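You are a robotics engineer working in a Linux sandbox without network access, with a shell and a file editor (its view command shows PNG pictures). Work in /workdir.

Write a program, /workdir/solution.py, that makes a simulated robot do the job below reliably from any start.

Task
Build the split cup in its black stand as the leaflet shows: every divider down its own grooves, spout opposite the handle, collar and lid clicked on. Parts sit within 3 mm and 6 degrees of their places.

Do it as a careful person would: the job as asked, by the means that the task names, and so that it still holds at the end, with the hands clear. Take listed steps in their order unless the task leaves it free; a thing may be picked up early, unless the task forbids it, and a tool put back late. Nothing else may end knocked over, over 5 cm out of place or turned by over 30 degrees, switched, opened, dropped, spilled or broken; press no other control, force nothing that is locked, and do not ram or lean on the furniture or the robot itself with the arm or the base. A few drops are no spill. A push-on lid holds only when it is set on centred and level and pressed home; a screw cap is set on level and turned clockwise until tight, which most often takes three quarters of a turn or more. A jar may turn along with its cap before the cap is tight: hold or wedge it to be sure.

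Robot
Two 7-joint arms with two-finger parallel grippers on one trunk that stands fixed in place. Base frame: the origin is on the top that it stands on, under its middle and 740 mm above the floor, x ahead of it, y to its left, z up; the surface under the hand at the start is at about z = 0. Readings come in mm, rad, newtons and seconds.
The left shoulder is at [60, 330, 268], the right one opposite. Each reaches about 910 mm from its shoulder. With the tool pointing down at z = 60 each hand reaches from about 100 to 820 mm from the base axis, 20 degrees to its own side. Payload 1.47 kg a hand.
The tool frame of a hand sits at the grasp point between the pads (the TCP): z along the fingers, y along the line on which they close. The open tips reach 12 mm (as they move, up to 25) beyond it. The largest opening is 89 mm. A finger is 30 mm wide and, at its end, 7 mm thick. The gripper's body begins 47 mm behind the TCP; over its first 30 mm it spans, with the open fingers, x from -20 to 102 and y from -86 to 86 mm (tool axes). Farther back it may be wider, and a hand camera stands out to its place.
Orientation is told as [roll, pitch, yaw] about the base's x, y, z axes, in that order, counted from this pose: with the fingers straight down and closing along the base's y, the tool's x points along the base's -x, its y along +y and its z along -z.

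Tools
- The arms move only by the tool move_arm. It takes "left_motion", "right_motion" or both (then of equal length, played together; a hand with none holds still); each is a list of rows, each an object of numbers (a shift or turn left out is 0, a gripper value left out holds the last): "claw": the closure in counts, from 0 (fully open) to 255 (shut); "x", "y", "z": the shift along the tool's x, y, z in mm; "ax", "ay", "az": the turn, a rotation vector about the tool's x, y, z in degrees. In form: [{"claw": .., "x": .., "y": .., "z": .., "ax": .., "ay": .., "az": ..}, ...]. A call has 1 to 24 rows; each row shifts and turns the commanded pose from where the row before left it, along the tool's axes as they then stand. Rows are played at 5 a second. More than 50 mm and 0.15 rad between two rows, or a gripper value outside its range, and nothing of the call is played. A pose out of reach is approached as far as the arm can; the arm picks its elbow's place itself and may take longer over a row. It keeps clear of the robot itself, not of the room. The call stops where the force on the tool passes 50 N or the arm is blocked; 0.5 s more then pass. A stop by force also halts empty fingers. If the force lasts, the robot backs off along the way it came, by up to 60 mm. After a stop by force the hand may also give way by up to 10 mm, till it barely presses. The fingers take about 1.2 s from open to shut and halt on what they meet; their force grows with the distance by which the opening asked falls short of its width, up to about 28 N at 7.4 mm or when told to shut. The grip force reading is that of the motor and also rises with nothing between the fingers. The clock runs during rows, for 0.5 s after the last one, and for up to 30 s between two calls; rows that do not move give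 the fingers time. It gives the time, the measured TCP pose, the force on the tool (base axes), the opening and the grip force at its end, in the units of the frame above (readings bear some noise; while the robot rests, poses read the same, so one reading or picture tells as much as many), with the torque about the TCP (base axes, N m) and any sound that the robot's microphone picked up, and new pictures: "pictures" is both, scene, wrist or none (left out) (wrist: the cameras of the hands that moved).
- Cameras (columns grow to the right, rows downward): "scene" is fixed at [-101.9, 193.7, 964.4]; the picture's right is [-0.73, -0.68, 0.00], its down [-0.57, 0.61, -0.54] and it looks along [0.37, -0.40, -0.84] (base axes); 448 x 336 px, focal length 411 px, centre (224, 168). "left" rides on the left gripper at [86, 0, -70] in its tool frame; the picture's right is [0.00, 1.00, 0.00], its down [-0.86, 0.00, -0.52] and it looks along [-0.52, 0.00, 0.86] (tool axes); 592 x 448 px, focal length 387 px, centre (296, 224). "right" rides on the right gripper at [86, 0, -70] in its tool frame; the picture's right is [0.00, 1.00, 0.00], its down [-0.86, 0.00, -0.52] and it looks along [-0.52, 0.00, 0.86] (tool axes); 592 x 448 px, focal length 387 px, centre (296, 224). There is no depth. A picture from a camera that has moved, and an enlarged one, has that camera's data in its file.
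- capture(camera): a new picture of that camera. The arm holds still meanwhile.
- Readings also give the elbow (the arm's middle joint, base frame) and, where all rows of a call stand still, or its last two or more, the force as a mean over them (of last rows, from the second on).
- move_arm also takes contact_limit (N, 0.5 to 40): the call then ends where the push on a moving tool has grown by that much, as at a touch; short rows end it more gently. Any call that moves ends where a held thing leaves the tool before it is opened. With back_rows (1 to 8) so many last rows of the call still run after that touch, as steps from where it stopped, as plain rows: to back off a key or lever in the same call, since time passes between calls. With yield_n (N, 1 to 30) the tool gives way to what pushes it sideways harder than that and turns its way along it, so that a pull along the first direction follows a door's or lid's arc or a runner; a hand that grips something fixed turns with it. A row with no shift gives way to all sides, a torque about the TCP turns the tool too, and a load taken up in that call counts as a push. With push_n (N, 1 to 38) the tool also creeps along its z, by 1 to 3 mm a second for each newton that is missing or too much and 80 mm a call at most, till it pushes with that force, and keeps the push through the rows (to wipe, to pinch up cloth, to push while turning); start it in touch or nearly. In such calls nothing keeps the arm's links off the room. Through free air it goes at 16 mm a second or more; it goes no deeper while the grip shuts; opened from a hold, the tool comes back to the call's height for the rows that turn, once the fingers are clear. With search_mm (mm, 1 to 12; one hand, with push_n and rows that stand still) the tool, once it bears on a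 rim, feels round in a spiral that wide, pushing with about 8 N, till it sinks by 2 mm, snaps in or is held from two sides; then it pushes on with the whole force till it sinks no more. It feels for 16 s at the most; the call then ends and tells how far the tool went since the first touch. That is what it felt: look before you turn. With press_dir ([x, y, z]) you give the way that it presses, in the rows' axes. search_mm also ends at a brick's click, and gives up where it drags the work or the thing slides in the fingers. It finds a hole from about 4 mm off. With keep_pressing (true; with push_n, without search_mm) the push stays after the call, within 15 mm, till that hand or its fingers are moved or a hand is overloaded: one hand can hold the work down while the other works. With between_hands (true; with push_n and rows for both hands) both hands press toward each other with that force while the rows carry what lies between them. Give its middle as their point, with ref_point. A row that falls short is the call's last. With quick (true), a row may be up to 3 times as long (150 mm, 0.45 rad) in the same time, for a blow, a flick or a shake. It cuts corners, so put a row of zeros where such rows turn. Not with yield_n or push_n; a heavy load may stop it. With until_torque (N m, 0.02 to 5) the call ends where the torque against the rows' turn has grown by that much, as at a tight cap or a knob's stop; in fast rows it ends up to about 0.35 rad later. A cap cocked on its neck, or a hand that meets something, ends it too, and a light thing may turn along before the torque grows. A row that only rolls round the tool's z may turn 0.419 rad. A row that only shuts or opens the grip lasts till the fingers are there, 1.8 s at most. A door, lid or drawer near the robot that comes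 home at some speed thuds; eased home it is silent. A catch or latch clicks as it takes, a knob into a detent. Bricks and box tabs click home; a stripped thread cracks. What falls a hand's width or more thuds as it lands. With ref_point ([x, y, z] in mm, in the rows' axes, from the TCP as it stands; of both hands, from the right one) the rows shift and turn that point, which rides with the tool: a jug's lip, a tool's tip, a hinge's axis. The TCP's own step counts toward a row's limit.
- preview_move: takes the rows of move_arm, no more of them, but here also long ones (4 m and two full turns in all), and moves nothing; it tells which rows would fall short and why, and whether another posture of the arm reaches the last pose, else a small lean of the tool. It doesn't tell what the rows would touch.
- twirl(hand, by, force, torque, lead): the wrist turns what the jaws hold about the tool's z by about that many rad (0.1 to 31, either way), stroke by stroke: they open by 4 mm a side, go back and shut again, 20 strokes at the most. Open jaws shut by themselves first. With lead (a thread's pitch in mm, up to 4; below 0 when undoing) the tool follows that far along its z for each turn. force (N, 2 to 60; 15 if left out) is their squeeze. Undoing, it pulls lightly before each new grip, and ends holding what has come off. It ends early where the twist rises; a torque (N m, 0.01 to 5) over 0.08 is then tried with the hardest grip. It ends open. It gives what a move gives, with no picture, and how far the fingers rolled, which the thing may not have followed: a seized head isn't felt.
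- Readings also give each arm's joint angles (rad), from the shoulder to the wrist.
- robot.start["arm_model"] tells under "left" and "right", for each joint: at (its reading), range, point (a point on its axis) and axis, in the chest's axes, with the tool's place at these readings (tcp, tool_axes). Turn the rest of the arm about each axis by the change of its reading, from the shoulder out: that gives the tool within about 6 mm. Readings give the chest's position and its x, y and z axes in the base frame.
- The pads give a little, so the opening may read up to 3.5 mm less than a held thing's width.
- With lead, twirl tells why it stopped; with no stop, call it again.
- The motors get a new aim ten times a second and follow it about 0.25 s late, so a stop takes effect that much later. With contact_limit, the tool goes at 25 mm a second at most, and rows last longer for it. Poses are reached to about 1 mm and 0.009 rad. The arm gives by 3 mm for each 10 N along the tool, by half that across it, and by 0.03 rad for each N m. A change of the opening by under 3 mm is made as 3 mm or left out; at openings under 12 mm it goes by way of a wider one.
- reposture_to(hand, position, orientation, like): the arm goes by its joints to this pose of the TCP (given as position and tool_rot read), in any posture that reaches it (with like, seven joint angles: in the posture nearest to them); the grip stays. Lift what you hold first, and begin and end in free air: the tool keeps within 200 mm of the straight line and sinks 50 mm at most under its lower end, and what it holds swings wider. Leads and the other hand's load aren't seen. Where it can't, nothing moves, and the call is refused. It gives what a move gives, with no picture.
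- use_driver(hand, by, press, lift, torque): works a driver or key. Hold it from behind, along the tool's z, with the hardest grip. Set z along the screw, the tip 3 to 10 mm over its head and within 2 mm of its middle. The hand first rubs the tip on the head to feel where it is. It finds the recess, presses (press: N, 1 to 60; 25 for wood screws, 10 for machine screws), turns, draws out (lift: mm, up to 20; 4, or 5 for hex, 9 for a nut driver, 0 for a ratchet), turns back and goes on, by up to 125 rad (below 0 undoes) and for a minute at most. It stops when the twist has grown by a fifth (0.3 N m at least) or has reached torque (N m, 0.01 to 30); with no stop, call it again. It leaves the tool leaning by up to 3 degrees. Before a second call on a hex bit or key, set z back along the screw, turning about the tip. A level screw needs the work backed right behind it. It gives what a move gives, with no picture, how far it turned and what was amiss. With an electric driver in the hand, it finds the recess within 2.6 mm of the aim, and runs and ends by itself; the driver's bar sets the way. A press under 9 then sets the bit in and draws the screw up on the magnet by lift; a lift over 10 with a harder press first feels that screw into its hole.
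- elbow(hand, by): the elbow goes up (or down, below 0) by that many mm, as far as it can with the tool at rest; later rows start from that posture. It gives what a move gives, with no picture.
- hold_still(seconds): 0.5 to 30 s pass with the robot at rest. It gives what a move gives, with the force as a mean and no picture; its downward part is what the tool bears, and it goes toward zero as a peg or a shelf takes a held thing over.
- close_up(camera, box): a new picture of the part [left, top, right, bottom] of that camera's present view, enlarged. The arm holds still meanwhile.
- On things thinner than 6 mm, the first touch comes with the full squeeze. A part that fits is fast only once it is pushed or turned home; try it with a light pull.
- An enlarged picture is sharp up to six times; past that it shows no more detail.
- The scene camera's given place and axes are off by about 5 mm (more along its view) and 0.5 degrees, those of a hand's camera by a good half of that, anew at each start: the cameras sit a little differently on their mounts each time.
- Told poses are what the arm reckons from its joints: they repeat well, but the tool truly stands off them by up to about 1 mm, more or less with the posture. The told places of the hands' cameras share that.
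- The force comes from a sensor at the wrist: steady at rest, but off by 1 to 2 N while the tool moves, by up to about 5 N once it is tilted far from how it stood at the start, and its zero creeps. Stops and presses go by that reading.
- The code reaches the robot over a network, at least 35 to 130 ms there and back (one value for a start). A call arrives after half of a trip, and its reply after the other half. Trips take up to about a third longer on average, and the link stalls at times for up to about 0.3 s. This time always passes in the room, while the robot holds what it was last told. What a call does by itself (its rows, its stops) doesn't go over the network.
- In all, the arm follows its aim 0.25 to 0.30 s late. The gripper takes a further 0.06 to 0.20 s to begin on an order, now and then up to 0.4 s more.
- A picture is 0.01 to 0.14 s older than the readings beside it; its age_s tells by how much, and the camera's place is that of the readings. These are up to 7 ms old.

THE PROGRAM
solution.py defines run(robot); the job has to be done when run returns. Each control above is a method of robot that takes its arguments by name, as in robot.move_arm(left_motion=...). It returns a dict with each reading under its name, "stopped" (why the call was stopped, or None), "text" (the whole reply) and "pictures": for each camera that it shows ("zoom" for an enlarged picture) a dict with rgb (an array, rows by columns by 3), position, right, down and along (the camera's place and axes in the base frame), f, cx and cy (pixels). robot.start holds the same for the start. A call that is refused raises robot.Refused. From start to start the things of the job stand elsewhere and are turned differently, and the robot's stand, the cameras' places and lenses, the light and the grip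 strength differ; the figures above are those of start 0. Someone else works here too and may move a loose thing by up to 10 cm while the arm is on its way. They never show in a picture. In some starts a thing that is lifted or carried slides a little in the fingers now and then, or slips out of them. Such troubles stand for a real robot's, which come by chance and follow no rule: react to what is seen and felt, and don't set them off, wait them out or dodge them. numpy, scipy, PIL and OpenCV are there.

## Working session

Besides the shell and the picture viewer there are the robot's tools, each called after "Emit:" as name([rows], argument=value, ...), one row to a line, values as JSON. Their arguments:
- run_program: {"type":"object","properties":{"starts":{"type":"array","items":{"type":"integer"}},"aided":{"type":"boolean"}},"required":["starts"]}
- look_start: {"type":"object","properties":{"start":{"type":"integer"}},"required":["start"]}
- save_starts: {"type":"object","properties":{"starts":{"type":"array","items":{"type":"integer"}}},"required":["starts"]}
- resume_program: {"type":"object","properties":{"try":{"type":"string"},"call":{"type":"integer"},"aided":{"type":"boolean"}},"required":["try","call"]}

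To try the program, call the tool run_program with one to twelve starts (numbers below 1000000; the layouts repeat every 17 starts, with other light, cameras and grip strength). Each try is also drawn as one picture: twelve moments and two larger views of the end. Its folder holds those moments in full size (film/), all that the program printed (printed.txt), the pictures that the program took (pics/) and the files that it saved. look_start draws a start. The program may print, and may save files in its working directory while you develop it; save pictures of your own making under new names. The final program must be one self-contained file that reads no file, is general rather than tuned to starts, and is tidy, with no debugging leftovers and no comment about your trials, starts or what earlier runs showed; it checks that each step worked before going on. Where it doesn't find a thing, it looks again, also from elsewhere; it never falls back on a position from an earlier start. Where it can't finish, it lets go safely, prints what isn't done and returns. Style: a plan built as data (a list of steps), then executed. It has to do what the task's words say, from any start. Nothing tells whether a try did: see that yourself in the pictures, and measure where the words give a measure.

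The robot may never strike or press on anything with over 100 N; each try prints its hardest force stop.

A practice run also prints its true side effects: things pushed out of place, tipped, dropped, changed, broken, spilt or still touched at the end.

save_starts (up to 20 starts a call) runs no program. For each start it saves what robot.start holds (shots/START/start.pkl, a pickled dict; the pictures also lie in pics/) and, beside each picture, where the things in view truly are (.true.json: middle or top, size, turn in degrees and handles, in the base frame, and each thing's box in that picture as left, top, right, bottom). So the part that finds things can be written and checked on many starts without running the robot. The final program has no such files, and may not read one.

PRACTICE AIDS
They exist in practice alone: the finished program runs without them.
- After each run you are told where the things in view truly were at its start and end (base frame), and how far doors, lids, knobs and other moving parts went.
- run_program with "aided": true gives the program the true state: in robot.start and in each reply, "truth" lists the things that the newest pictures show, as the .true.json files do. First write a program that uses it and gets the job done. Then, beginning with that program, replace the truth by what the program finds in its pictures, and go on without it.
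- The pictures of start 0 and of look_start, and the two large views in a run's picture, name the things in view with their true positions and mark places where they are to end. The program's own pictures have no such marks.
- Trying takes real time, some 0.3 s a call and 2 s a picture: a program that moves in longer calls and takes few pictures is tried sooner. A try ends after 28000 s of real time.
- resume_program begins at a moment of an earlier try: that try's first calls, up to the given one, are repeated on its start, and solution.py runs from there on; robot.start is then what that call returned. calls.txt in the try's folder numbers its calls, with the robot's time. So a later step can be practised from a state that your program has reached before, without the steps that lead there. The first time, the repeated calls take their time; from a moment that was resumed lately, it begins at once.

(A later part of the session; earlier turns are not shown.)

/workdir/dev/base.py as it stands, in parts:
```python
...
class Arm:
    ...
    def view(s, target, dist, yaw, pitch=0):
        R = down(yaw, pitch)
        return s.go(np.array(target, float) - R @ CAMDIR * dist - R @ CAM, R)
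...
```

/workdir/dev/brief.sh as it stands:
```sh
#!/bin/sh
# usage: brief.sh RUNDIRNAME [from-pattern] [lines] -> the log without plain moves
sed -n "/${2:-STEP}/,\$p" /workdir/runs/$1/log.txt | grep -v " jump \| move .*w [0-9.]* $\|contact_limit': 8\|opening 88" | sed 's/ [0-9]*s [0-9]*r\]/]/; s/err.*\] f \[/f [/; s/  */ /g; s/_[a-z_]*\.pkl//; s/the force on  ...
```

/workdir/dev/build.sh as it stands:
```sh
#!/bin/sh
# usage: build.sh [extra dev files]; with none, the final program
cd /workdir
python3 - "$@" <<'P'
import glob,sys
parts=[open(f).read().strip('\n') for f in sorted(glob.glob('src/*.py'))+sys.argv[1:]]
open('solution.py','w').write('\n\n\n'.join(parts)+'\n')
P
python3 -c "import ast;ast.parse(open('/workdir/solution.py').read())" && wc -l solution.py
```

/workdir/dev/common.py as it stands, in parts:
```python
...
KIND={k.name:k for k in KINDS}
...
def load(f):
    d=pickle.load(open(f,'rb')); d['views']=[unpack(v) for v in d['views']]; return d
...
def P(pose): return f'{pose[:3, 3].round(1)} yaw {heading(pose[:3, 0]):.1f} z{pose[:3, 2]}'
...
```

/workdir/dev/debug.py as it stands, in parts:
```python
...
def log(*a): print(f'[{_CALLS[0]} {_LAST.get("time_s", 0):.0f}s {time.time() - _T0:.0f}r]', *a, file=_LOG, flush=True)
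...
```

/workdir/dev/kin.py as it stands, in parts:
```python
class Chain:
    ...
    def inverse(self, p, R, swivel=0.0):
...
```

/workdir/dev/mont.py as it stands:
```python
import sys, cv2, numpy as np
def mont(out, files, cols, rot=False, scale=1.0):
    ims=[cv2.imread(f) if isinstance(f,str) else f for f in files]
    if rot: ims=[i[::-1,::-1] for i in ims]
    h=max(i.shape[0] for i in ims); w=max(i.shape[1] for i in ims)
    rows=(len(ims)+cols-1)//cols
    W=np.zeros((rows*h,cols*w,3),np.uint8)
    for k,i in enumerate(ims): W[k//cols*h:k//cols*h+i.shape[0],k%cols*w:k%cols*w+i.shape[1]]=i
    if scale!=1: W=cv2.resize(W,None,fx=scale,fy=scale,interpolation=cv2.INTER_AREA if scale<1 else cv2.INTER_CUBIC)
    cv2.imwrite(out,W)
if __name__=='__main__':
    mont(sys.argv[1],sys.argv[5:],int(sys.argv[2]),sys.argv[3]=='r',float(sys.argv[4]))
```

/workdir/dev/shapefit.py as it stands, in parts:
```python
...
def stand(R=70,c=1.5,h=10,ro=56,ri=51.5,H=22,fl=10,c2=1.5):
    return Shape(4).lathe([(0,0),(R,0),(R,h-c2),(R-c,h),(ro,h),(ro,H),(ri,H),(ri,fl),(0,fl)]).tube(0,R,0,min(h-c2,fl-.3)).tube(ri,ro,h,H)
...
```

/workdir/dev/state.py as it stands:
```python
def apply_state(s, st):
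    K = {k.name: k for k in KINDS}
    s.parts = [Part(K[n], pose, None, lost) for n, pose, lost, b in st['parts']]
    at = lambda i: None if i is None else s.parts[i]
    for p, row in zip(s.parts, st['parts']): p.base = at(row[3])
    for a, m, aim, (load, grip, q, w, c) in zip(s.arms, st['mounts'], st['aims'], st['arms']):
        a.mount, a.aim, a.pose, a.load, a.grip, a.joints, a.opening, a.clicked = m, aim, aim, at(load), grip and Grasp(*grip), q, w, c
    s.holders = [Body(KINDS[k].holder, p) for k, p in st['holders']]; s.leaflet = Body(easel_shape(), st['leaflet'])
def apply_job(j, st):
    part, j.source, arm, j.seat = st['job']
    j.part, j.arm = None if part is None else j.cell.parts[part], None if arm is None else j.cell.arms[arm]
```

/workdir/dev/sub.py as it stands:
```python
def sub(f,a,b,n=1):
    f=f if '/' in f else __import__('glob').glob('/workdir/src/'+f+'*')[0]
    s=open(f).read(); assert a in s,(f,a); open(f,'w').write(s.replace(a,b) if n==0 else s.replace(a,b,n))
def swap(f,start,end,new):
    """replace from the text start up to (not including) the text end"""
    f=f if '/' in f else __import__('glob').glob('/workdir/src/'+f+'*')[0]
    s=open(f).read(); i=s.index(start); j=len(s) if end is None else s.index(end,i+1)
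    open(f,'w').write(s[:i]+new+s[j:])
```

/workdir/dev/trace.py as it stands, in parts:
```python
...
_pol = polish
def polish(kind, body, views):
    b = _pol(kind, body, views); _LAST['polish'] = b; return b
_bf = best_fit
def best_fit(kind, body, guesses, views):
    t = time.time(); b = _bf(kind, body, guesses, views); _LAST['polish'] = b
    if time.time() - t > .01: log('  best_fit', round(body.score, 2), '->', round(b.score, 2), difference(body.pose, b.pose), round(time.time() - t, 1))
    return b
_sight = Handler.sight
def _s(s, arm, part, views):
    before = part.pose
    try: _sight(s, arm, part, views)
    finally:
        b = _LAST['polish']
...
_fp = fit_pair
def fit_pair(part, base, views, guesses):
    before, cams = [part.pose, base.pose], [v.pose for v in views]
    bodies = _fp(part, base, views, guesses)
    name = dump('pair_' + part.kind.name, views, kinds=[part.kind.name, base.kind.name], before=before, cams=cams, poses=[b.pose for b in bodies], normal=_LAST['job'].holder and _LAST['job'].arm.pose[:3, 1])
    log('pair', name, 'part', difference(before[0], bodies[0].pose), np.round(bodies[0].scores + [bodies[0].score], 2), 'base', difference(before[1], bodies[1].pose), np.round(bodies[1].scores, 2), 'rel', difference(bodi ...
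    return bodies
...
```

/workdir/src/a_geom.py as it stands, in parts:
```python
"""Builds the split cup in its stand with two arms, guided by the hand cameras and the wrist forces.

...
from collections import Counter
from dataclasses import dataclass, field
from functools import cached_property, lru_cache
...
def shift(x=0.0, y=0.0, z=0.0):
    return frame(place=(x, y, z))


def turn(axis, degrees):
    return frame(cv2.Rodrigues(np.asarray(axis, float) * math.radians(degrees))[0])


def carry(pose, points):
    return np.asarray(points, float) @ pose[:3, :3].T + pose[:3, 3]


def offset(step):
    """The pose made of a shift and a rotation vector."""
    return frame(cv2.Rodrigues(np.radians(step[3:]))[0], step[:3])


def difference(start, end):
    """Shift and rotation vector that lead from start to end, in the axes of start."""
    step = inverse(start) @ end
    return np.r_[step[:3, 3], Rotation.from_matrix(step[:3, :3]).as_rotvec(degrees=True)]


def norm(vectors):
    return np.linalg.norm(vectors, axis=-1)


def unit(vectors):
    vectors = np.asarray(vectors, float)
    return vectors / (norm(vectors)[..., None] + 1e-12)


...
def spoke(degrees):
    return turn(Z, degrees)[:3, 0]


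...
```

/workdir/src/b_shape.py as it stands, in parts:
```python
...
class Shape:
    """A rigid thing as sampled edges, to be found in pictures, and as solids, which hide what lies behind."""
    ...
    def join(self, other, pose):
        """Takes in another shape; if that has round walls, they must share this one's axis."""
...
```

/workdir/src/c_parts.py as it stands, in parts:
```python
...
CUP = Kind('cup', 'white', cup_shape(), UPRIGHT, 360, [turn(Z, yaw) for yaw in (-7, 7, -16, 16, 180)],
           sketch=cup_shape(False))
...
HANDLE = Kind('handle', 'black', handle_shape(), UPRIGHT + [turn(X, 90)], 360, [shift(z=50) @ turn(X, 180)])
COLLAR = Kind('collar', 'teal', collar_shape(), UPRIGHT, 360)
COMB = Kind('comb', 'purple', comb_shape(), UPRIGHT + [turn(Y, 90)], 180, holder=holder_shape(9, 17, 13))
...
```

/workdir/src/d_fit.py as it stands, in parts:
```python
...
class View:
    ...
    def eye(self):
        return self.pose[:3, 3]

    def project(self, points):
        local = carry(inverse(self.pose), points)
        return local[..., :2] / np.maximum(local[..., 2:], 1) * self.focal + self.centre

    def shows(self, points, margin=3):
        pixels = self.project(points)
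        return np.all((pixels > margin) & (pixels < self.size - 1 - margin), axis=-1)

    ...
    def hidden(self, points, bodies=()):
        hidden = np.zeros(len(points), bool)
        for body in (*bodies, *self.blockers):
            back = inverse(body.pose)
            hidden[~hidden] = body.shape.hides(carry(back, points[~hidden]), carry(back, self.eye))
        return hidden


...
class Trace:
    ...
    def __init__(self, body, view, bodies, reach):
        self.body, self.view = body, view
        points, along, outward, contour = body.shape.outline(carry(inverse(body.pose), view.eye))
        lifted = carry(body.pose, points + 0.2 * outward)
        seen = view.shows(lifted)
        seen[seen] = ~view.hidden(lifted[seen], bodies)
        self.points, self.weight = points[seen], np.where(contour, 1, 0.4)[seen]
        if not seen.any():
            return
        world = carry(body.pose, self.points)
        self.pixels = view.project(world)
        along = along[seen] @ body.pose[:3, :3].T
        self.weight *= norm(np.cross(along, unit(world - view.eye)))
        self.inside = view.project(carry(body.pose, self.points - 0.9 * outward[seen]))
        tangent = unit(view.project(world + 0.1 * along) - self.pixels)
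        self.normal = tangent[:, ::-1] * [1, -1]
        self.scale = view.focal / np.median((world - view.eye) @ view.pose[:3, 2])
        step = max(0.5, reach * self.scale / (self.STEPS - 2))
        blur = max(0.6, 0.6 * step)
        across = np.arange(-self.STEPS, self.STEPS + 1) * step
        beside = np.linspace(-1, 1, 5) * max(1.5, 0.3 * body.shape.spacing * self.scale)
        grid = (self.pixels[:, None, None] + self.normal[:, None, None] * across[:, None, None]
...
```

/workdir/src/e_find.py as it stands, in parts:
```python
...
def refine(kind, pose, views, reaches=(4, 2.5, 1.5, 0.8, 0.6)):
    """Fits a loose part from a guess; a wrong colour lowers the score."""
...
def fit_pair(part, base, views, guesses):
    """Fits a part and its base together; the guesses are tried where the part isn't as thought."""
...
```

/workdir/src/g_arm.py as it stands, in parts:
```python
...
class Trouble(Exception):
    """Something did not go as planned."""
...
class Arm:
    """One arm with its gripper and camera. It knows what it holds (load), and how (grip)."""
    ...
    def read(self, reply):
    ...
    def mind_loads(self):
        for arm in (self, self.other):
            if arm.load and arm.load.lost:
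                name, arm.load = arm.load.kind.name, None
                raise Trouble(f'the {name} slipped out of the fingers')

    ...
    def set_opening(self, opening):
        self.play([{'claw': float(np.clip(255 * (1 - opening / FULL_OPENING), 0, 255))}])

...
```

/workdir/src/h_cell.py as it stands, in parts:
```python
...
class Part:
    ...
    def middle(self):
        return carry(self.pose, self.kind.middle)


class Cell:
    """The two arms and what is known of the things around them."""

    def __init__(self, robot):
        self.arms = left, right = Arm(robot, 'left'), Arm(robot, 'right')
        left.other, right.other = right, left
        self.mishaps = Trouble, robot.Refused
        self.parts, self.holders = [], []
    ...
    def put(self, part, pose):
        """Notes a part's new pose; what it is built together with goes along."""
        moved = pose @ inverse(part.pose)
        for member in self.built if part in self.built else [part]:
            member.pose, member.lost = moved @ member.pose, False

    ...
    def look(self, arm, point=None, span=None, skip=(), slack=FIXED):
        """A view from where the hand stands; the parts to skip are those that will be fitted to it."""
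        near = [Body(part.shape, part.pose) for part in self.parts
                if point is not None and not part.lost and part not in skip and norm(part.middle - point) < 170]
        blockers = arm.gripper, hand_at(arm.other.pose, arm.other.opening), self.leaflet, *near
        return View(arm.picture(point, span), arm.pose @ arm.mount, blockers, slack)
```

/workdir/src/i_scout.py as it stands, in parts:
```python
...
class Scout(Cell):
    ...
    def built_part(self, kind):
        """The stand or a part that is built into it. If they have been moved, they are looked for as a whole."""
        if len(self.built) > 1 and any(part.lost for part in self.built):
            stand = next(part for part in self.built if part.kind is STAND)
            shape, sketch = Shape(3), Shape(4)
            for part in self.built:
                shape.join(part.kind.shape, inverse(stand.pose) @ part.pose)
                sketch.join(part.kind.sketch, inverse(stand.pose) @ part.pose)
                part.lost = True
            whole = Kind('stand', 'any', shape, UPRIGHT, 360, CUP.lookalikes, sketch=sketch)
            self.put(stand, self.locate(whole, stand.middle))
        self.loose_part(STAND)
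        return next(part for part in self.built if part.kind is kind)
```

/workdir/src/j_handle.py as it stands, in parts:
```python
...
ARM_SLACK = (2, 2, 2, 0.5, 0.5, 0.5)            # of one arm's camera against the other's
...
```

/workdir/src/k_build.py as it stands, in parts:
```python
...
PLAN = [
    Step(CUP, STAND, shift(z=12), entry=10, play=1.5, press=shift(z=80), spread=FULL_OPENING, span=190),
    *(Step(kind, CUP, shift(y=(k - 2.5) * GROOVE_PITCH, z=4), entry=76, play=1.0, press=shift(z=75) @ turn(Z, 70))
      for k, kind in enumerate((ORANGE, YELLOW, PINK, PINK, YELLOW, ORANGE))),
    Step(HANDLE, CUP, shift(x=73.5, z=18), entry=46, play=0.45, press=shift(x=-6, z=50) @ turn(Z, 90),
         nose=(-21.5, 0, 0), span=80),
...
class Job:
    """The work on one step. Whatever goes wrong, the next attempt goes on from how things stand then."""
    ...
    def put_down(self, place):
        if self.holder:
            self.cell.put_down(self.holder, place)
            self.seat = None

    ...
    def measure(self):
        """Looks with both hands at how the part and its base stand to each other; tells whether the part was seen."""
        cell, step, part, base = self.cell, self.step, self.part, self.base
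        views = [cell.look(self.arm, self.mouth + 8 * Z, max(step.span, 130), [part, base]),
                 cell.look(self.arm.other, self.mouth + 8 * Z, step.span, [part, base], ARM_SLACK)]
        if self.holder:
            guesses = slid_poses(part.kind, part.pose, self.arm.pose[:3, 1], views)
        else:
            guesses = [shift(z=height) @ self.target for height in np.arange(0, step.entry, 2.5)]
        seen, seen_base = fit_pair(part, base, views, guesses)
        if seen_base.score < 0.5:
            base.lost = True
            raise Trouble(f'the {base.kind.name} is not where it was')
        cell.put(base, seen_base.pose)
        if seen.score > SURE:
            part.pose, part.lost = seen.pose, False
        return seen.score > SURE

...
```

```bash
cd /workdir && cat > /tmp/t.py <<'E'
exec(open('/workdir/dev/common.py').read())
for run in sorted(glob.glob(R+'021*'))+sorted(glob.glob(R+'018*')):
  out=[]
  for f in sorted(glob.glob(run+'/*sight_handle*')+glob.glob(run+'/*rec_handle*')):
    d=load(f); views=d['views']
    a=refine(HANDLE,d['pose'],views,(2,1,.6)); b=refine(HANDLE,d['pose']@HANDLE.lookalikes[0],views,(2,1,.6))
    if a.score<.6: continue
    e=unit(carry(inverse(a.pose),views[-1].eye)-HANDLE.middle)
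    out.append(f"{f.split('/')[-1][1:6]} up{a.pose[2,2]:.0f} y{e[1]:.2f} {a.score:.2f}/{b.score:.2f} {a.evidence-b.evidence:.0f}")
  print(run[-8:],' | '.join(out))
E
python3 /tmp/t.py; sh dev/brief.sh 021_start104 "STEP 7" 60 | cut -c1-190
```

```text
start103 013_r up1 y-0.54 0.96/0.86 37 | 049_s up-1 y-0.02 0.95/0.94 3 | 050_s up1 y-0.42 0.95/0.85 33 | 051_s up-1 y-0.12 0.95/0.94 0 | 052_s up1 y0.29 0.94/0.85 28 | 053_s up1 y0.74 0.96/0.84 43 | 054_s up1 y0.85 0.97/0.83 99
start104 013_r up0 y-0.87 0.96/0.82 50 | 053_s up0 y-0.54 0.96/0.85 37 | 054_s up0 y-0.39 0.96/0.87 40 | 055_s up1 y0.41 0.92/0.78 43 | 056_s up1 y0.00 0.89/0.82 37
start106 013_r up1 y0.36 0.94/0.78 48 | 049_s up1 y0.41 0.96/0.78 52 | 050_s up1 y-0.01 0.95/0.85 52
start107 013_r up1 y0.39 0.94/0.81 42 | 049_s up1 y0.41 0.95/0.82 42 | 050_s up1 y0.00 0.91/0.83 43
start108 013_r up1 y-0.30 0.90/0.78 30 | 049_s up1 y-0.29 0.92/0.81 28 | 050_s up1 y-0.49 0.94/0.80 78
start112 013_r up1 y-0.37 0.92/0.81 34 | 049_s up1 y-0.29 0.94/0.85 26 | 050_s up1 y-0.49 0.96/0.85 63
start115 013_r up1 y-0.31 0.94/0.81 37 | 049_s up1 y0.41 0.98/0.81 51 | 050_s up1 y-0.01 0.95/0.85 53
start116 014_r up1 y0.42 0.96/0.84 40 | 050_s up1 y0.29 0.95/0.87 23 | 051_s up1 y0.49 0.96/0.86 57
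start117 013_r up1 y-0.40 0.95/0.83 39 | 049_s up1 y-0.41 0.95/0.82 40 | 050_s up1 y0.01 0.90/0.83 40
start118 013_r up1 y-0.33 0.97/0.83 40 | 049_s up1 y-0.41 0.98/0.82 50 | 050_s up1 y-0.02 0.97/0.88 49
8_start0 014_r up1 y0.31 0.95/0.84 31 | 050_s up1 y0.41 0.97/0.80 51 | 051_s up1 y0.02 0.94/0.84 51
_start11 013_r up1 y0.56 0.91/0.80 37 | 049_s up1 y0.73 0.98/0.88 37 | 050_s up1 y0.86 0.98/0.73 171
_start12 013_r up1 y-0.31 0.95/0.82 31 | 053_s up1 y0.41 0.96/0.79 50 | 054_s up1 y-0.03 0.92/0.83 50
8_start2 013_r up0 y-0.87 0.98/0.84 51 | 049_s up0 y-0.54 0.90/0.78 40 | 050_s up0 y-0.39 0.88/0.80 40 | 051_s up0 y-0.40 0.88/0.73 46 | 052_s up0 y-0.41 0.89/0.74 46 | 053_s up0 y-0.41 0.89/0.74 46 | 054_s up0 y-0.41 0.89/0.72 48 | 055_s up0 y-0.28 0.89/0.80 23 | 056_s up0 y-0.41 0.87/0.72 46 | 057_s up0 y-0.28 0.85/0.77 21
8_start3 013_r up1 y0.35 0.94/0.79 43 | 050_s up1 y0.29 0.94/0.89 15 | 051_s up1 y0.48 0.95/0.82 74
8_start7 013_r up1 y-0.39 0.96/0.77 55 | 053_s up1 y-0.41 0.96/0.83 42 | 054_s up1 y-0.00 0.93/0.86 37
8_start8 013_r up1 y0.42 0.96/0.83 43 | 049_s up1 y0.57 0.96/0.84 45 | 050_s up1 y0.71 0.97/0.82 100
8_start9 013_r up1 y0.34 0.94/0.78 48 | 049_s up1 y-0.41 0.95/0.79 49 | 050_s up1 y-0.01 0.94/0.83 53
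[290] =========== STEP 7 handle attempt 0
[290] GRASP handle right 66 width 46 cost 35 [ 193.3 -378.2 28.4] yaw -46.4 z[-0.4 0.42 -0.82]
[296] sight handle [ 1.21 -0.17 -0.21 -0.18 -0.14 -0.04] [0.96] d053
[297] right opening 66 -> 66.0 f [ 0.3 -0.1 0.4]
[301] sight handle [-0.56 -0.48 -0.16 -0.04 0.07 -0.01] [0.96 0.95] d054
[302] right move [ 206.6 -391.2 55.3] f [ 0.1 -0.3 0.2] w 66.0 {'contact_limit': 5}
[303] right move [ 193.9 -377.9 29.1] f [ 0.2 -0.2 0.3] w 66.0 {'contact_limit': 5}
[304] right opening 0 -> 46.5 f [1.3 2.2 0.9]
[305] right move [ 193.9 -377.9 64.1] f [ 0.3 0. -0.3] w 46.5 {'pace': 8}
[305] HANDOVER right 0 [415. -31.5 191.9] yaw 18.1 z[-0.29 0.96 0.01] [391. 14.6 225. ] yaw 16.3 z[ 0.52 -0.43 -0.74]
[313] sight handle [-1. -1.66 -0.52 0.09 -0.34 0.07] [0.91] d055
[314] left opening 34 -> 34.1 f [-0.3 -0.3 -1. ]
[316] sight handle [ 0.47 0.36 -0.47 0.04 -0.01 -0.19] [0.9 0.86] d056
[317] left move [373.8 26.6 248.1] f [-0.3 0. -0.7] w 34.1 {'contact_limit': 5}
[318] left move [390.6 12.8 224.6] f [-0.5 -0.1 -1. ] w 34.1 {'contact_limit': 5}
[319] left opening 0 -> 13.9 f [-0.4 -0.7 -0.8]
[320] right opening 58.5 -> 58.0 f [0.5 0.1 0.5]
[331] best_fit 0.85 -> 0.85 [ 0. 0. 0. -0. -0. 0.] 1.0
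[331] pair d057 part [-0.47 0.05 -0.19 0.21 0.17 -0.26] [0.72 0.95 0.85] base [ 0.26 -0.08 0.06 -0.01 -0.14 -0.77] [0.83 0.93] rel [73.04 0.43 83.6 0.03 0.36 0.5 ]
[345] best_fit 0.84 -> 0.85 [ 0. -0.01 0. -0.01 -0. 0.01] 0.7
[345] pair d058 part [ 0.19 0.13 0.11 0.17 0.46 -0.01] [0.71 0.93 0.85] base [-0.09 0.06 1.23 -0.02 0.36 -0.49] [0.8 0.95] rel [73.24 0.45 65.41 0.23 0.17 0.45]
[346] left move [ 454.4 -182.5 128.6] f [0. 0.2 2.1] w 13.9 {'pace': 1.5}
[347] left move [ 454.4 -182.5 135.9] f [ 0.1 0. -0.7] w 13.9 {'pace': 8}
[358] best_fit 0.83 -> 0.84 [ 0. 0. -0. -0. -0. -0.] 0.5
[358] pair d059 part [-0.2 0.12 -0.16 0.16 0.11 -0.14] [0.73 0.91 0.84] base [-0.11 0.35 0.16 -0.01 0.14 -0.67] [0.75 0.91] rel [73.4 0.57 65.58 0.34 0.14 0.46]
[359] left move [ 454.3 -183.6 129.1] f [-0.1 0.1 1.1] w 13.9 {'pace': 1.5}
[360] left move [ 454.3 -183.6 136.5] f [-0.2 0. -0.8] w 13.9 {'pace': 8}
[365] best_fit 0.85 -> 0.85 [-0.01 -0. 0. 0. 0.01 0. ] 0.5
[365] pair d060 part [-0.14 0.1 -0.09 0.02 0.04 -0.25] [0.73 0.93 0.85] base [-0.07 -0.2 0.4 -0.02 0.01 -0.24] [0.8 0.92] rel [73.24 0.51 65.4 0.38 0.18 -0.06]
[370] best_fit 0.82 -> 0.82 [-0.01 0. -0. 0. 0.01 -0.01] 0.5
[370] pair d061 part [ 0.16 -0.03 0.17 0.07 0.33 0.18] [0.72 0.9 0.82] base [ 0.19 -0.11 0.6 -0.05 0.22 -0.31] [0.73 0.91] rel [73.18 0.44 65.05 0.5 0.29 0.43]
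[371] left move [ 454.6 -184.6 130.2] f [-0.3 0.4 1. ] w 13.9 {'pace': 1.5}
[372] left move [ 454.6 -184.6 137.8] f [ 0. 0. -1.1] w 13.9 {'pace': 8}
[377] pair d062 part [-0.24 0.04 -0.04 -0.19 0.46 -0.34] [0.71 0.93 0.85] base [ 0.1 -0.07 0.45 -0.09 -0.02 -0.89] [0.83 0.73] rel [73.04 0.91 64.51 0.06 0.48 0.41]
[388] pair d063 part [ 0.64 -0.15 0.32 0.07 -1.02 0.6 ] [0.75 0.94 0.87] base [-0.37 0.43 -1.86 0.3 -0.24 3.13] [0.96 0.9 ] rel [74.53 -4.3 67.35 -0.36 -0.7 -2.65]
[399] pair d064 part [ 1.33 0.02 -1.74 0.02 -2.51 -0.05] [0.74 0.94 0.85] base [ 0.15 -0.32 -0.42 -0.07 -0.12 -0.23] [0.91 0.91] rel [74.9 0.52 64.52 0.14 -2.52 -0.06]
[410] best_fit 0.85 -> 0.85 [ 0. 0. 0. -0. -0. 0.] 1.0
[410] pair d065 part [-0.03 0.06 0.04 -0.02 -0.38 -0.16] [0.73 0.95 0.85] base [ 0.07 0.05 -0.31 -0.01 -0.3 0.3 ] [0.83 0.92] rel [73.9 -0.5 65.94 -0.23 -0.03 -0.51]
[427] best_fit 0.83 -> 0.83 [ 0. 0. 0. -0. -0. 0.] 0.6
[427] pair d066 part [ 0.04 -0.02 0. 0.02 -0.02 0.1 ] [0.7 0.94 0.83] base [-0.21 -0.4 0.04 -0.03 0.07 -0. ] [0.82 0.9 ] rel [73.86 -0.43 66.21 -0.17 -0.01 0.12]
[432] pair d067 part [ 0.06 -0.02 0.13 0.03 0.12 0.11] [0.74 0.94 0.86] base [ 0.11 0.27 -0.13 -0.01 0.07 0.05] [0.85 0.93] rel [73.52 -0.09 66.16 -0.13 0.04 0.18]
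[433] left move [ 454.3 -180.9 129.1] f [-0.4 0.9 2.2] w 13.9 {'pace': 1.5}
[434] left move [ 454.3 -180.9 135.2] f [-0.1 -0.1 -0.8] w 13.9 {'pace': 8}
[434] TROUBLE Trouble('the handle does not go in') <- insert
[435] truth (448, -182, 105, 1, 1)
[435] =========== STEP 7 handle attempt 1
[442] pair d068 part [-0.17 -0.1 -0.26 -0.17 -0.02 -0.01] [0.78 0.98 0.88] base [ 0.32 0.2 0.22 0.04 -0.41 -0.86] [0.81 0.94] rel [73.83 0.84 83.55 -0.28 0.32 1.03]
[450] best_fit 0.85 -> 0.85 [-0. -0. 0. -0. 0. 0.] 0.7
[450] pair d069 part [ 0.08 0.11 -0.21 0.09 -0.06 -0.23] [0.71 0.98 0.85] base [-0.04 0.13 0.04 -0.04 0.15 -0.35] [0.76 0.93] rel [73.35 0.45 66.27 0.19 -0.18 0.09]
[451] left move [ 454.4 -182.5 129.8] f [ 0.3 -0.4 1.3] w 13.9 {'pace': 1.5}
[452] left move [ 454.4 -182.5 137.1] f [-0.3 0.3 -0.8] w 13.9 {'pace': 8}
[457] pair d070 part [ 0.03 -0.01 0.27 0.04 0.09 0.06] [0.78 0.93 0.86] base [ 0.12 -0.09 0.44 -0.03 0.05 -0.19] [0.69 0.91] rel [73.41 0.44 66.06 0.25 -0.14 0.33]
[458] left move [ 454.6 -182.8 130. ] f [-0.2 0.1 1.9] w 13.9 {'pace': 1.5}
[459] left move [ 454.6 -182.8 137.1] f [-0.1 -0.4 -0.9] w 13.9 {'pace': 8}
[476] pair d071 part [-0.01 -0.03 0.08 0. -0.01 0.21] [0.72 0.97 0.85] base [-0.28 -0.05 -0.9 0.09 -0.05 1.26] [0.94 0.94] rel [73.65 -1.43 66.71 -0.18 0.19 -1.23]
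[493] pair d072 part [ 0.09 0. 0.05 0.01 -0.02 -0.05] [0.77 0.98 0.87] base [0.26 0.05 0.22 0.02 0.07 0.04] [0.87 0.93] rel [72.96 0.31 66. -0.01 -0.08 0. ]
[501] pair d073 part [-0.07 -0.01 -0.03 0.01 -0. 0.05] [0.72 0.97 0.86] base [-0.32 0. 0.03 0.03 -0.09 -0.1 ] [0.85 0.92] rel [73.71 0.06 66.03 -0.03 0.01 0.16]
[502] left move [ 455.9 -181.2 129.3] f [-0.4 0.6 2.1] w 13.9 {'pace': 1.5}
[503] left move [ 455.9 -181.2 135.8] f [-0.2 -0.1 -0.7] w 13.9 {'pace': 8}
[520] best_fit 0.83 -> 0.83 [ 0. -0. 0. 0. -0. -0.] 0.7
```

```bash
cd /workdir && cat dev/show.py | head -30; python3 dev/show.py 021_start104 58 61 63
```

```text
"""usage: show.py RUN dump-numbers... -> /tmp/a.png"""
exec(open('/workdir/dev/common.py').read())
run=glob.glob(R+sys.argv[1]+'*')[0] if not os.path.isdir(R+sys.argv[1]) else R+sys.argv[1]; ims=[]
raw='raw' in sys.argv
for n in [a for a in sys.argv[2:] if a.isdigit()]:
    d=load(glob.glob(f'{run}/d{int(n):03d}_*')[0])
    bodies=[Body(KIND[k].shape,p) for k,p in zip(d['kinds'],d['poses'])] if 'kinds' in d else [Body(KIND[d['kind']].shape,d['pose'])] if 'kind' in d else []
    ims+=[draw(v,[] if raw else bodies) for v in d['views']]
mont('/tmp/a.png',ims,2 if len(ims) in(1,2,4) else 3 if len(ims) in (3,5,6,9) else 4,True,scale=1 if len(ims)<=2 else .8 if len(ims)<=6 else .6)
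```

View /tmp/a.png

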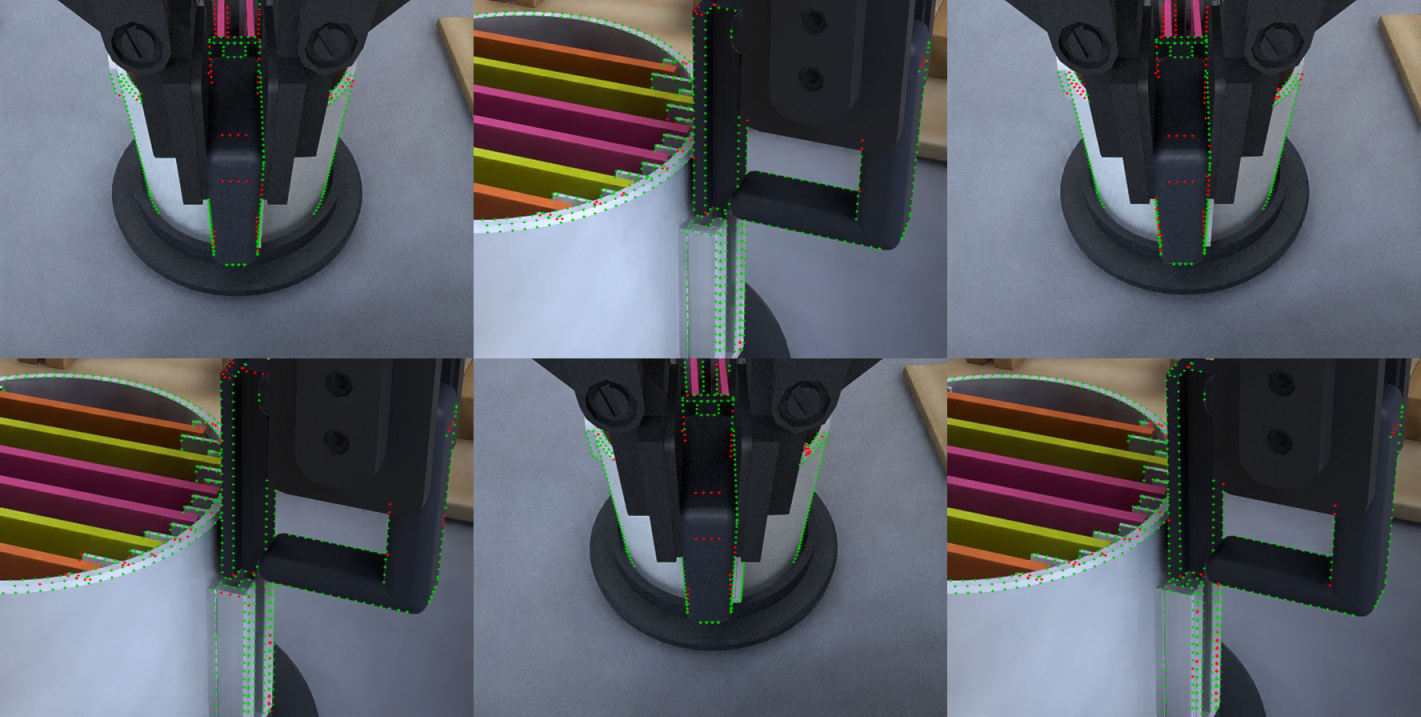

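```bash
cd /workdir && cat > /tmp/t.py <<'E'
exec(open('/workdir/dev/common.py').read())
import dataclasses
fs=sorted(glob.glob(R+'021_start104/*pair_handle*'))
print([t for t in load(fs[0])['truth'] if 'handle' in t['name'] or 'split cup'==t['name']])
d=load(fs[0]); sh=Shape(2.5); sh.join(CUP.shape,np.eye(4))
for b in d['views'][0].blockers:
    if any(b.shape is k.shape for k in DIVIDERS): rel=inverse(d['before'][1])@b.pose; print(difference(np.eye(4),rel)); sh.join(b.shape,rel)
K=dataclasses.replace(CUP,shape=sh)
base=d['before'][1]
for f in fs[:12]:
    d=load(f); views=d['views']
    for v,c in zip(views,d['cams']): v.pose=c; v.blockers=[b for b in v.blockers if not any(b.shape is k.shape for k in DIVIDERS)]
    t=time.time(); h,b=fit_pair(Part(HANDLE,d['before'][0]),Part(K,base),views,[]); 
    nose=lambda a,b:carry(inverse(b)@a,(-21.5,0,0))
    print(f.split('/')[-1][:4],P(b.pose)[:34],np.round(b.scores,2),nose(h.pose,b.pose),'old',nose(*d['poses']),round(time.time()-t,1)); base=b.pose
E
python3 /tmp/t.py | cut -c1-600
```

```text
[{'name': 'split cup', 'centre': [379.0, -183.0, 52.0], 'size': [106.0, 101.0, 80.0], 'yaw': 0.0, 'tilt': 0, 'foot_top_z': [12.0, 92.0]}, {'name': 'cup handle', 'centre': [448.0, -182.0, 121.0], 'size': [46.0, 14.0, 50.0], 'yaw': 0.0, 'tilt': 0, 'foot_top_z': [96.0, 146.0]}]
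[  -0.61   -5.98    3.99    0.01    0.44 -179.97]
[ -0.13   6.45   4.05  -0.    -0.24 179.97]
[  -0.12  -19.09    3.97    0.06   -0.56 -179.99]
[  0.36  19.19   4.01  -0.14  -0.23 179.94]
[  0.35 -31.49   3.93  -0.14   0.48 179.96]
[ -0.28  31.59   3.97  -0.16  -0.1  179.91]
d057 [ 374.7 -181.8   11.7] yaw -0.5 z[ [0.83 0.96] [51.53  0.18 83.74] old [51.54  0.24 83.73] 0.9
d058 [ 374.6 -181.8   12.9] yaw -1.1 z[ [0.77 0.97] [51.73  0.26 65.46] old [51.74  0.28 65.48] 1.0
d059 [ 374.3 -181.3   11.6] yaw 0.0 z[  [0.86 0.95] [52.69 -1.53 67.  ] old [51.9   0.4  65.63] 0.9
d060 [ 374.3 -181.5   11.8] yaw 0.0 z[- [0.91 0.96] [52.66 -1.7  67.01] old [51.74  0.53 65.46] 1.0
d061 [ 374.5 -181.6   11.9] yaw 0.0 z[  [0.91 0.95] [52.65 -2.17 66.87] old [51.68  0.28 65.16] 1.0
d062 [ 374.5 -181.7   12.2] yaw -0.0 z[ [0.91 0.96] [52.93 -2.58 66.72] old [51.54  0.76 64.69] 1.0
d063 [ 374.5 -181.4   12.1] yaw -0.0 z[ [0.94 0.94] [53.18 -3.46 67.23] old [53.05 -3.3  67.08] 1.0
d064 [ 374.6 -181.7   12. ] yaw -0.3 z[ [0.89 0.94] [53.48  0.42 63.63] old [53.43  0.54 63.58] 1.1
d065 [ 374.6 -181.6   11.9] yaw -0.0 z[ [0.82 0.95] [52.41 -0.36 65.96] old [52.4  -0.31 65.93] 1.0
d066 [ 374.4 -182.    11.9] yaw 0.0 z[- [0.8  0.94] [52.37 -0.5  66.24] old [52.36 -0.47 66.21] 1.1
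d067 [ 374.5 -181.8   11.8] yaw 0.0 z[- [0.83 0.95] [52.02 -0.17 66.18] old [52.02 -0.16 66.18] 1.0
d068 [ 374.5 -181.5   12. ] yaw -0.1 z[ [0.82 0.96] [52.38 -0.16 84.05] old [52.34  0.46 83.67] 1.0
```

```bash
cd /workdir && cp src/d_fit.py /tmp/d_old.py && python3 - <<'E'
exec(open('dev/sub.py').read())
swap('d_','        lifted = carry(body.pose, points + 0.2 * outward)','        self.inside =','''        lifted, along = carry(body.pose, points + 0.2 * outward), along @ body.pose[:3, :3].T
        sideways = np.cross(along, unit(lifted - view.eye))
        seen = view.shows(lifted)
        seen[seen] = ~view.hidden(lifted[seen], bodies)
        for side in (-reach, reach):    # so near to something in front, that thing's outline would be found instead
            beside = (lifted + side * unit(sideways))[seen]
            seen[seen] = ~view.hidden(beside, [other for other in bodies if other is not body])
        self.points, self.weight = points[seen], (np.where(contour, 1, 0.4) * norm(sideways))[seen]
        if not seen.any():
            return
        world, along = carry(body.pose, self.points), along[seen]
        self.pixels = view.project(world)
''')
E
python3 /tmp/t.py | tail -12
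```

```text
d057 [ 374.5 -181.8   11.6] yaw 0.0 z[- [0.85 0.95] [51.77 -0.46 84.14] old [51.54  0.24 83.73] 1.0
d058 [ 374.5 -181.7   12. ] yaw 0.0 z[  [0.89 0.97] [52.28 -1.01 66.36] old [51.74  0.28 65.48] 1.0
d059 [ 374.4 -181.3   11.6] yaw 0.1 z[  [0.88 0.95] [52.74 -1.65 67.05] old [51.9   0.4  65.63] 0.9
d060 [ 374.3 -181.5   11.8] yaw 0.1 z[  [0.94 0.96] [52.74 -1.87 67.09] old [51.74  0.53 65.46] 1.0
d061 [ 374.5 -181.6   11.9] yaw -0.0 z[ [0.94 0.95] [52.63 -2.17 66.85] old [51.68  0.28 65.16] 0.9
d062 [ 374.5 -181.7   12.2] yaw -0.1 z[ [0.94 0.95] [52.91 -2.61 66.67] old [51.54  0.76 64.69] 1.0
d063 [ 374.5 -181.4   12.1] yaw -0.0 z[ [0.95 0.94] [53.18 -3.53 67.24] old [53.05 -3.3  67.08] 0.9
d064 [ 374.6 -181.7   12. ] yaw -0.3 z[ [0.9  0.94] [53.54  0.25 63.66] old [53.43  0.54 63.58] 1.0
d065 [ 374.6 -181.6   11.9] yaw 0.0 z[- [0.88 0.95] [52.45 -0.54 66.01] old [52.4  -0.31 65.93] 1.0
d066 [ 374.3 -182.1   11.9] yaw 0.1 z[- [0.91 0.94] [52.46 -0.75 66.38] old [52.36 -0.47 66.21] 1.0
d067 [ 374.5 -181.7   11.8] yaw -0.0 z[ [0.82 0.95] [52.04 -0.27 66.18] old [52.02 -0.16 66.18] 1.0
d068 [ 374.5 -181.5   12. ] yaw -0.1 z[ [0.87 0.96] [52.34 -0.46 84.17] old [52.34  0.46 83.67] 1.0
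```

```bash
cd /workdir && python3 - <<'E'
exec(open('dev/sub.py').read())
sub('a_','from dataclasses import dataclass, field','from dataclasses import dataclass, field, replace')
sub('h_','''        return carry(self.pose, self.kind.middle)
''','''        return carry(self.pose, self.kind.middle)

    def together_with(self, others):
        """The kind of thing that this part makes with others that are built into it."""
        shape, sketch = Shape(2.5), Shape(4)
        for part in (self, *others):
            shape.join(part.kind.shape, inverse(self.pose) @ part.pose)
            sketch.join(part.kind.sketch, inverse(self.pose) @ part.pose)
        return replace(self.kind, shape=shape, sketch=sketch)
''')
swap('i_','            shape, sketch = Shape(3), Shape(4)','            self.put(stand','''            whole = stand.together_with([part for part in self.parts if part.base])
            whole = replace(whole, colour='any', period=360, lookalikes=CUP.lookalikes)
            for part in self.built:
                part.lost = True
''')
swap('k_','        views = [cell.look(self.arm, self.mouth','        if self.holder:\n            guesses','''        fittings = [other for other in cell.parts if other.base is base]
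        views = [cell.look(self.arm, self.mouth + 8 * Z, max(step.span, 130), [part, base, *fittings]),
                 cell.look(self.arm.other, self.mouth + 8 * Z, step.span, [part, base, *fittings], ARM_SLACK)]
''')
sub('k_','fit_pair(part, base, views, guesses)','fit_pair(part, Part(base.together_with(fittings), base.pose), views, guesses)')
swap('e_','def polish(','def best_fit','''def polish(kind, body, views):
    """Fits again from lookalike and nearby poses and changes over where the pictures confirm one clearly better."""
    nudges = np.random.default_rng(0).normal(size=(3, 6)) * 2
    nearby = [shift(*kind.middle) @ offset(nudge) @ shift(*-kind.middle) for nudge in (*nudges, *-nudges)]
    for other in kind.lookalikes + (nearby + kind.lookalikes if 0.3 < body.score < 0.85 else []):
        rival = refine(kind, body.pose @ other, views, (2, 1, 0.6))
        if rival.evidence > body.evidence + 8:
            body = rival
    return body


''')
sub('d_','''            beside = (lifted + side * unit(sideways))[seen]
            seen[seen] = ~view.hidden(beside, [''','''            near = (lifted + side * unit(sideways))[seen]
            seen[seen] = ~view.hidden(near, [''')
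sub('/workdir/dev/trace.py',"kinds=[part.kind.name, base.kind.name],","kinds=[part.kind.name, base.kind.name], fittings=[(p.kind.name, p.pose) for p in _LAST['job'].cell.parts if p.base is _LAST['job'].base],")
E
cat > /tmp/t.py <<'E'
exec(open('/workdir/dev/common.py').read())
from collections import defaultdict
st=defaultdict(list)
for f in sorted(glob.glob(R+'021_start1'+sys.argv[1]+'/*pair*')):
    d=load(f); views=d['views']; part,base=[Part(KIND[k],p) for k,p in zip(d['kinds'],d['before'])]
    ks={'cup':DIVIDERS+[HANDLE],'collar':[COMB],'stand':[]}[base.kind.name]
    isfit=lambda b:[k for k in ks if b.shape is k.shape and norm((b.pose-base.pose)[:2,3])<80]
    fit_=[Part(isfit(b)[0],b.pose) for b in views[0].blockers if isfit(b)]
    for v,c in zip(views,d['cams']): v.pose=c; v.blockers=[b for b in v.blockers if not isfit(b)]
    t=time.time(); h,b=fit_pair(part,Part(base.together_with(fit_),base.pose),views,[]); t=time.time()-t
    e=difference(inverse(d['poses'][1])@d['poses'][0],inverse(b.pose)@h.pose)
    st[part.kind.name.split()[-1]].append(np.r_[np.abs(e[:3]),h.score,b.score,t])
    if norm(e[:3])>.8 or h.score<.75: print(f[-36:],e,round(h.score,2),np.round(b.scores,2),difference(b.pose,h.pose)[:3])
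for k,v in st.items(): print(k,len(v),np.mean(v,0),np.min(v,0)[3:5])
E
python3 /tmp/t.py '0[3678]' > /tmp/o1 & python3 /tmp/t.py '1?' > /tmp/o2; wait; cat /tmp/o1 /tmp/o2
```

```text
_start103/d033_pair_pink_divider.pkl [ 2.19  0.   -0.05  0.03 -0.01  0.02] 0.98 [0.89 0.89] [-1.82 -5.47  3.95]
ns/021_start107/d051_pair_handle.pkl [-0.3  -1.01 -0.29 -0.17 -0.26 -0.54] 0.86 [0.84 0.95] [74.02 -0.76 85.47]
cup 12 [0.01 0.01 0.02 0.89 0.66 1.58] [0.87 0.61]
divider 72 [0.06 0.05 0.02 0.98 0.88 1.56] [0.9  0.83]
handle 13 [0.08 0.12 0.07 0.94 0.92 1.27] [0.86 0.9 ]
collar 16 [0.04 0.05 0.06 0.95 0.87 1.72] [0.92 0.78]
comb 14 [0.04 0.02 0.02 0.96 0.91 0.94] [0.94 0.88]
lid 16 [0.05 0.02 0.08 0.9  0.89 0.95] [0.86 0.8 ]
_start112/d033_pair_pink_divider.pkl [-2.39 -0.08 -0.02 -0.05 -0.01  0.02] 0.99 [0.89 0.88] [ 0.34 -4.85  3.88]
tart116/d042_pair_yellow_divider.pkl [-0.02  0.05  3.56  0.04  0.01  0.1 ] 0.7 [0.86 0.9 ] [-0.86 19.35 94.78]
_start118/d038_pair_pink_divider.pkl [ 0.87  0.96  0.01  0.77  0.02 -0.04] 0.98 [0.87 0.89] [-0.23  6.61  3.96]
cup 15 [0.01 0.01 0.01 0.9  0.71 1.56] [0.87 0.66]
divider 90 [0.08 0.07 0.06 0.97 0.89 1.58] [0.7  0.86]
handle 17 [0.07 0.09 0.07 0.93 0.92 1.22] [0.87 0.89]
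collar 20 [0.06 0.06 0.09 0.94 0.88 1.64] [0.9  0.81]
comb 16 [0.01 0.01 0.01 0.96 0.91 0.94] [0.94 0.88]
lid 20 [0.06 0.04 0.1  0.89 0.89 0.95] [0.84 0.82]
```

```bash
cd /workdir && cat > dev/inject.py <<'E'
# dev only: drops and moved things (as wrong beliefs) at random steps
import zlib as _z
_INJ = {}
_jr = Job.run
def _jrun(j):
    n = PLAN.index(j.step); start = j.cell.arms[0].robot.start
    rng = _INJ['rng'] = np.random.default_rng(_z.crc32(repr(start['pictures']['scene']['position']).encode()) + n + 100 * globals().get('SEED', 0))
    _INJ['drop'] = rng.random() < globals().get('P_DROP', .4) * (.4 if j.step.kind in DIVIDERS else 1)
    _INJ['loose'] = rng.random() < globals().get('P_LOOSE', .15)
    _INJ['built'] = rng.random() < globals().get('P_BUILT', .1)
    try: _jr(j)
    except (Trouble, RuntimeError) as e:
        log('TROUBLE GAVE UP', repr(e)); print('gave up', n)
        if j.step.kind in (CUP, COLLAR) or time.time() - _T0 > 2400: raise Trouble('dev')
        j.put_down(j.source)
        if j.part in j.cell.parts: j.cell.parts.remove(j.part)
Job.run = _jrun
def _shove(place):
    rng = _INJ['rng']
    return shift(*(spoke(rng.uniform(0, 360)) * rng.uniform(30, 100))) @ shift(*place) @ turn(Z, rng.uniform(-30, 30)) @ shift(*-place)
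_fetch = Job.fetch
def _f(j):
    if _INJ.pop('loose', 0):
        m = _shove(j.part.middle); log('TROUBLE INJECT loose', j.part.middle.round(), carry(m, j.part.middle).round())
        for p in [p for p in j.cell.parts if p is j.part or p.kind in DIVIDERS and j.part.kind in DIVIDERS and not p.base]: p.pose = m @ p.pose
    _fetch(j)
    if _INJ.pop('built', 0):
        m = _shove(j.base.middle); log('TROUBLE INJECT built', j.base.middle.round(), carry(m, j.base.middle).round()); j.cell.put(j.base, m @ j.base.pose)
Job.fetch = _f
_jump = Arm.jump
def _j(a, q):
    if a.load and _INJ.pop('drop', 0):
        _jump(a, a.joints + (q - a.joints) * _INJ['rng'].uniform(0.02, 0.85)); log('TROUBLE INJECT drop', a.load.middle.round())
        a.set_opening(a.opening + 14); a.set_opening(0); a.mind_loads()
    return _jump(a, q)
Arm.jump = _j
E
sed -i 's/> 2400/> 3600/' dev/inject.py dev/trace.py; dev/build.sh dev/debug.py dev/trace.py dev/inject.py
```

```text
1939 solution.py
```

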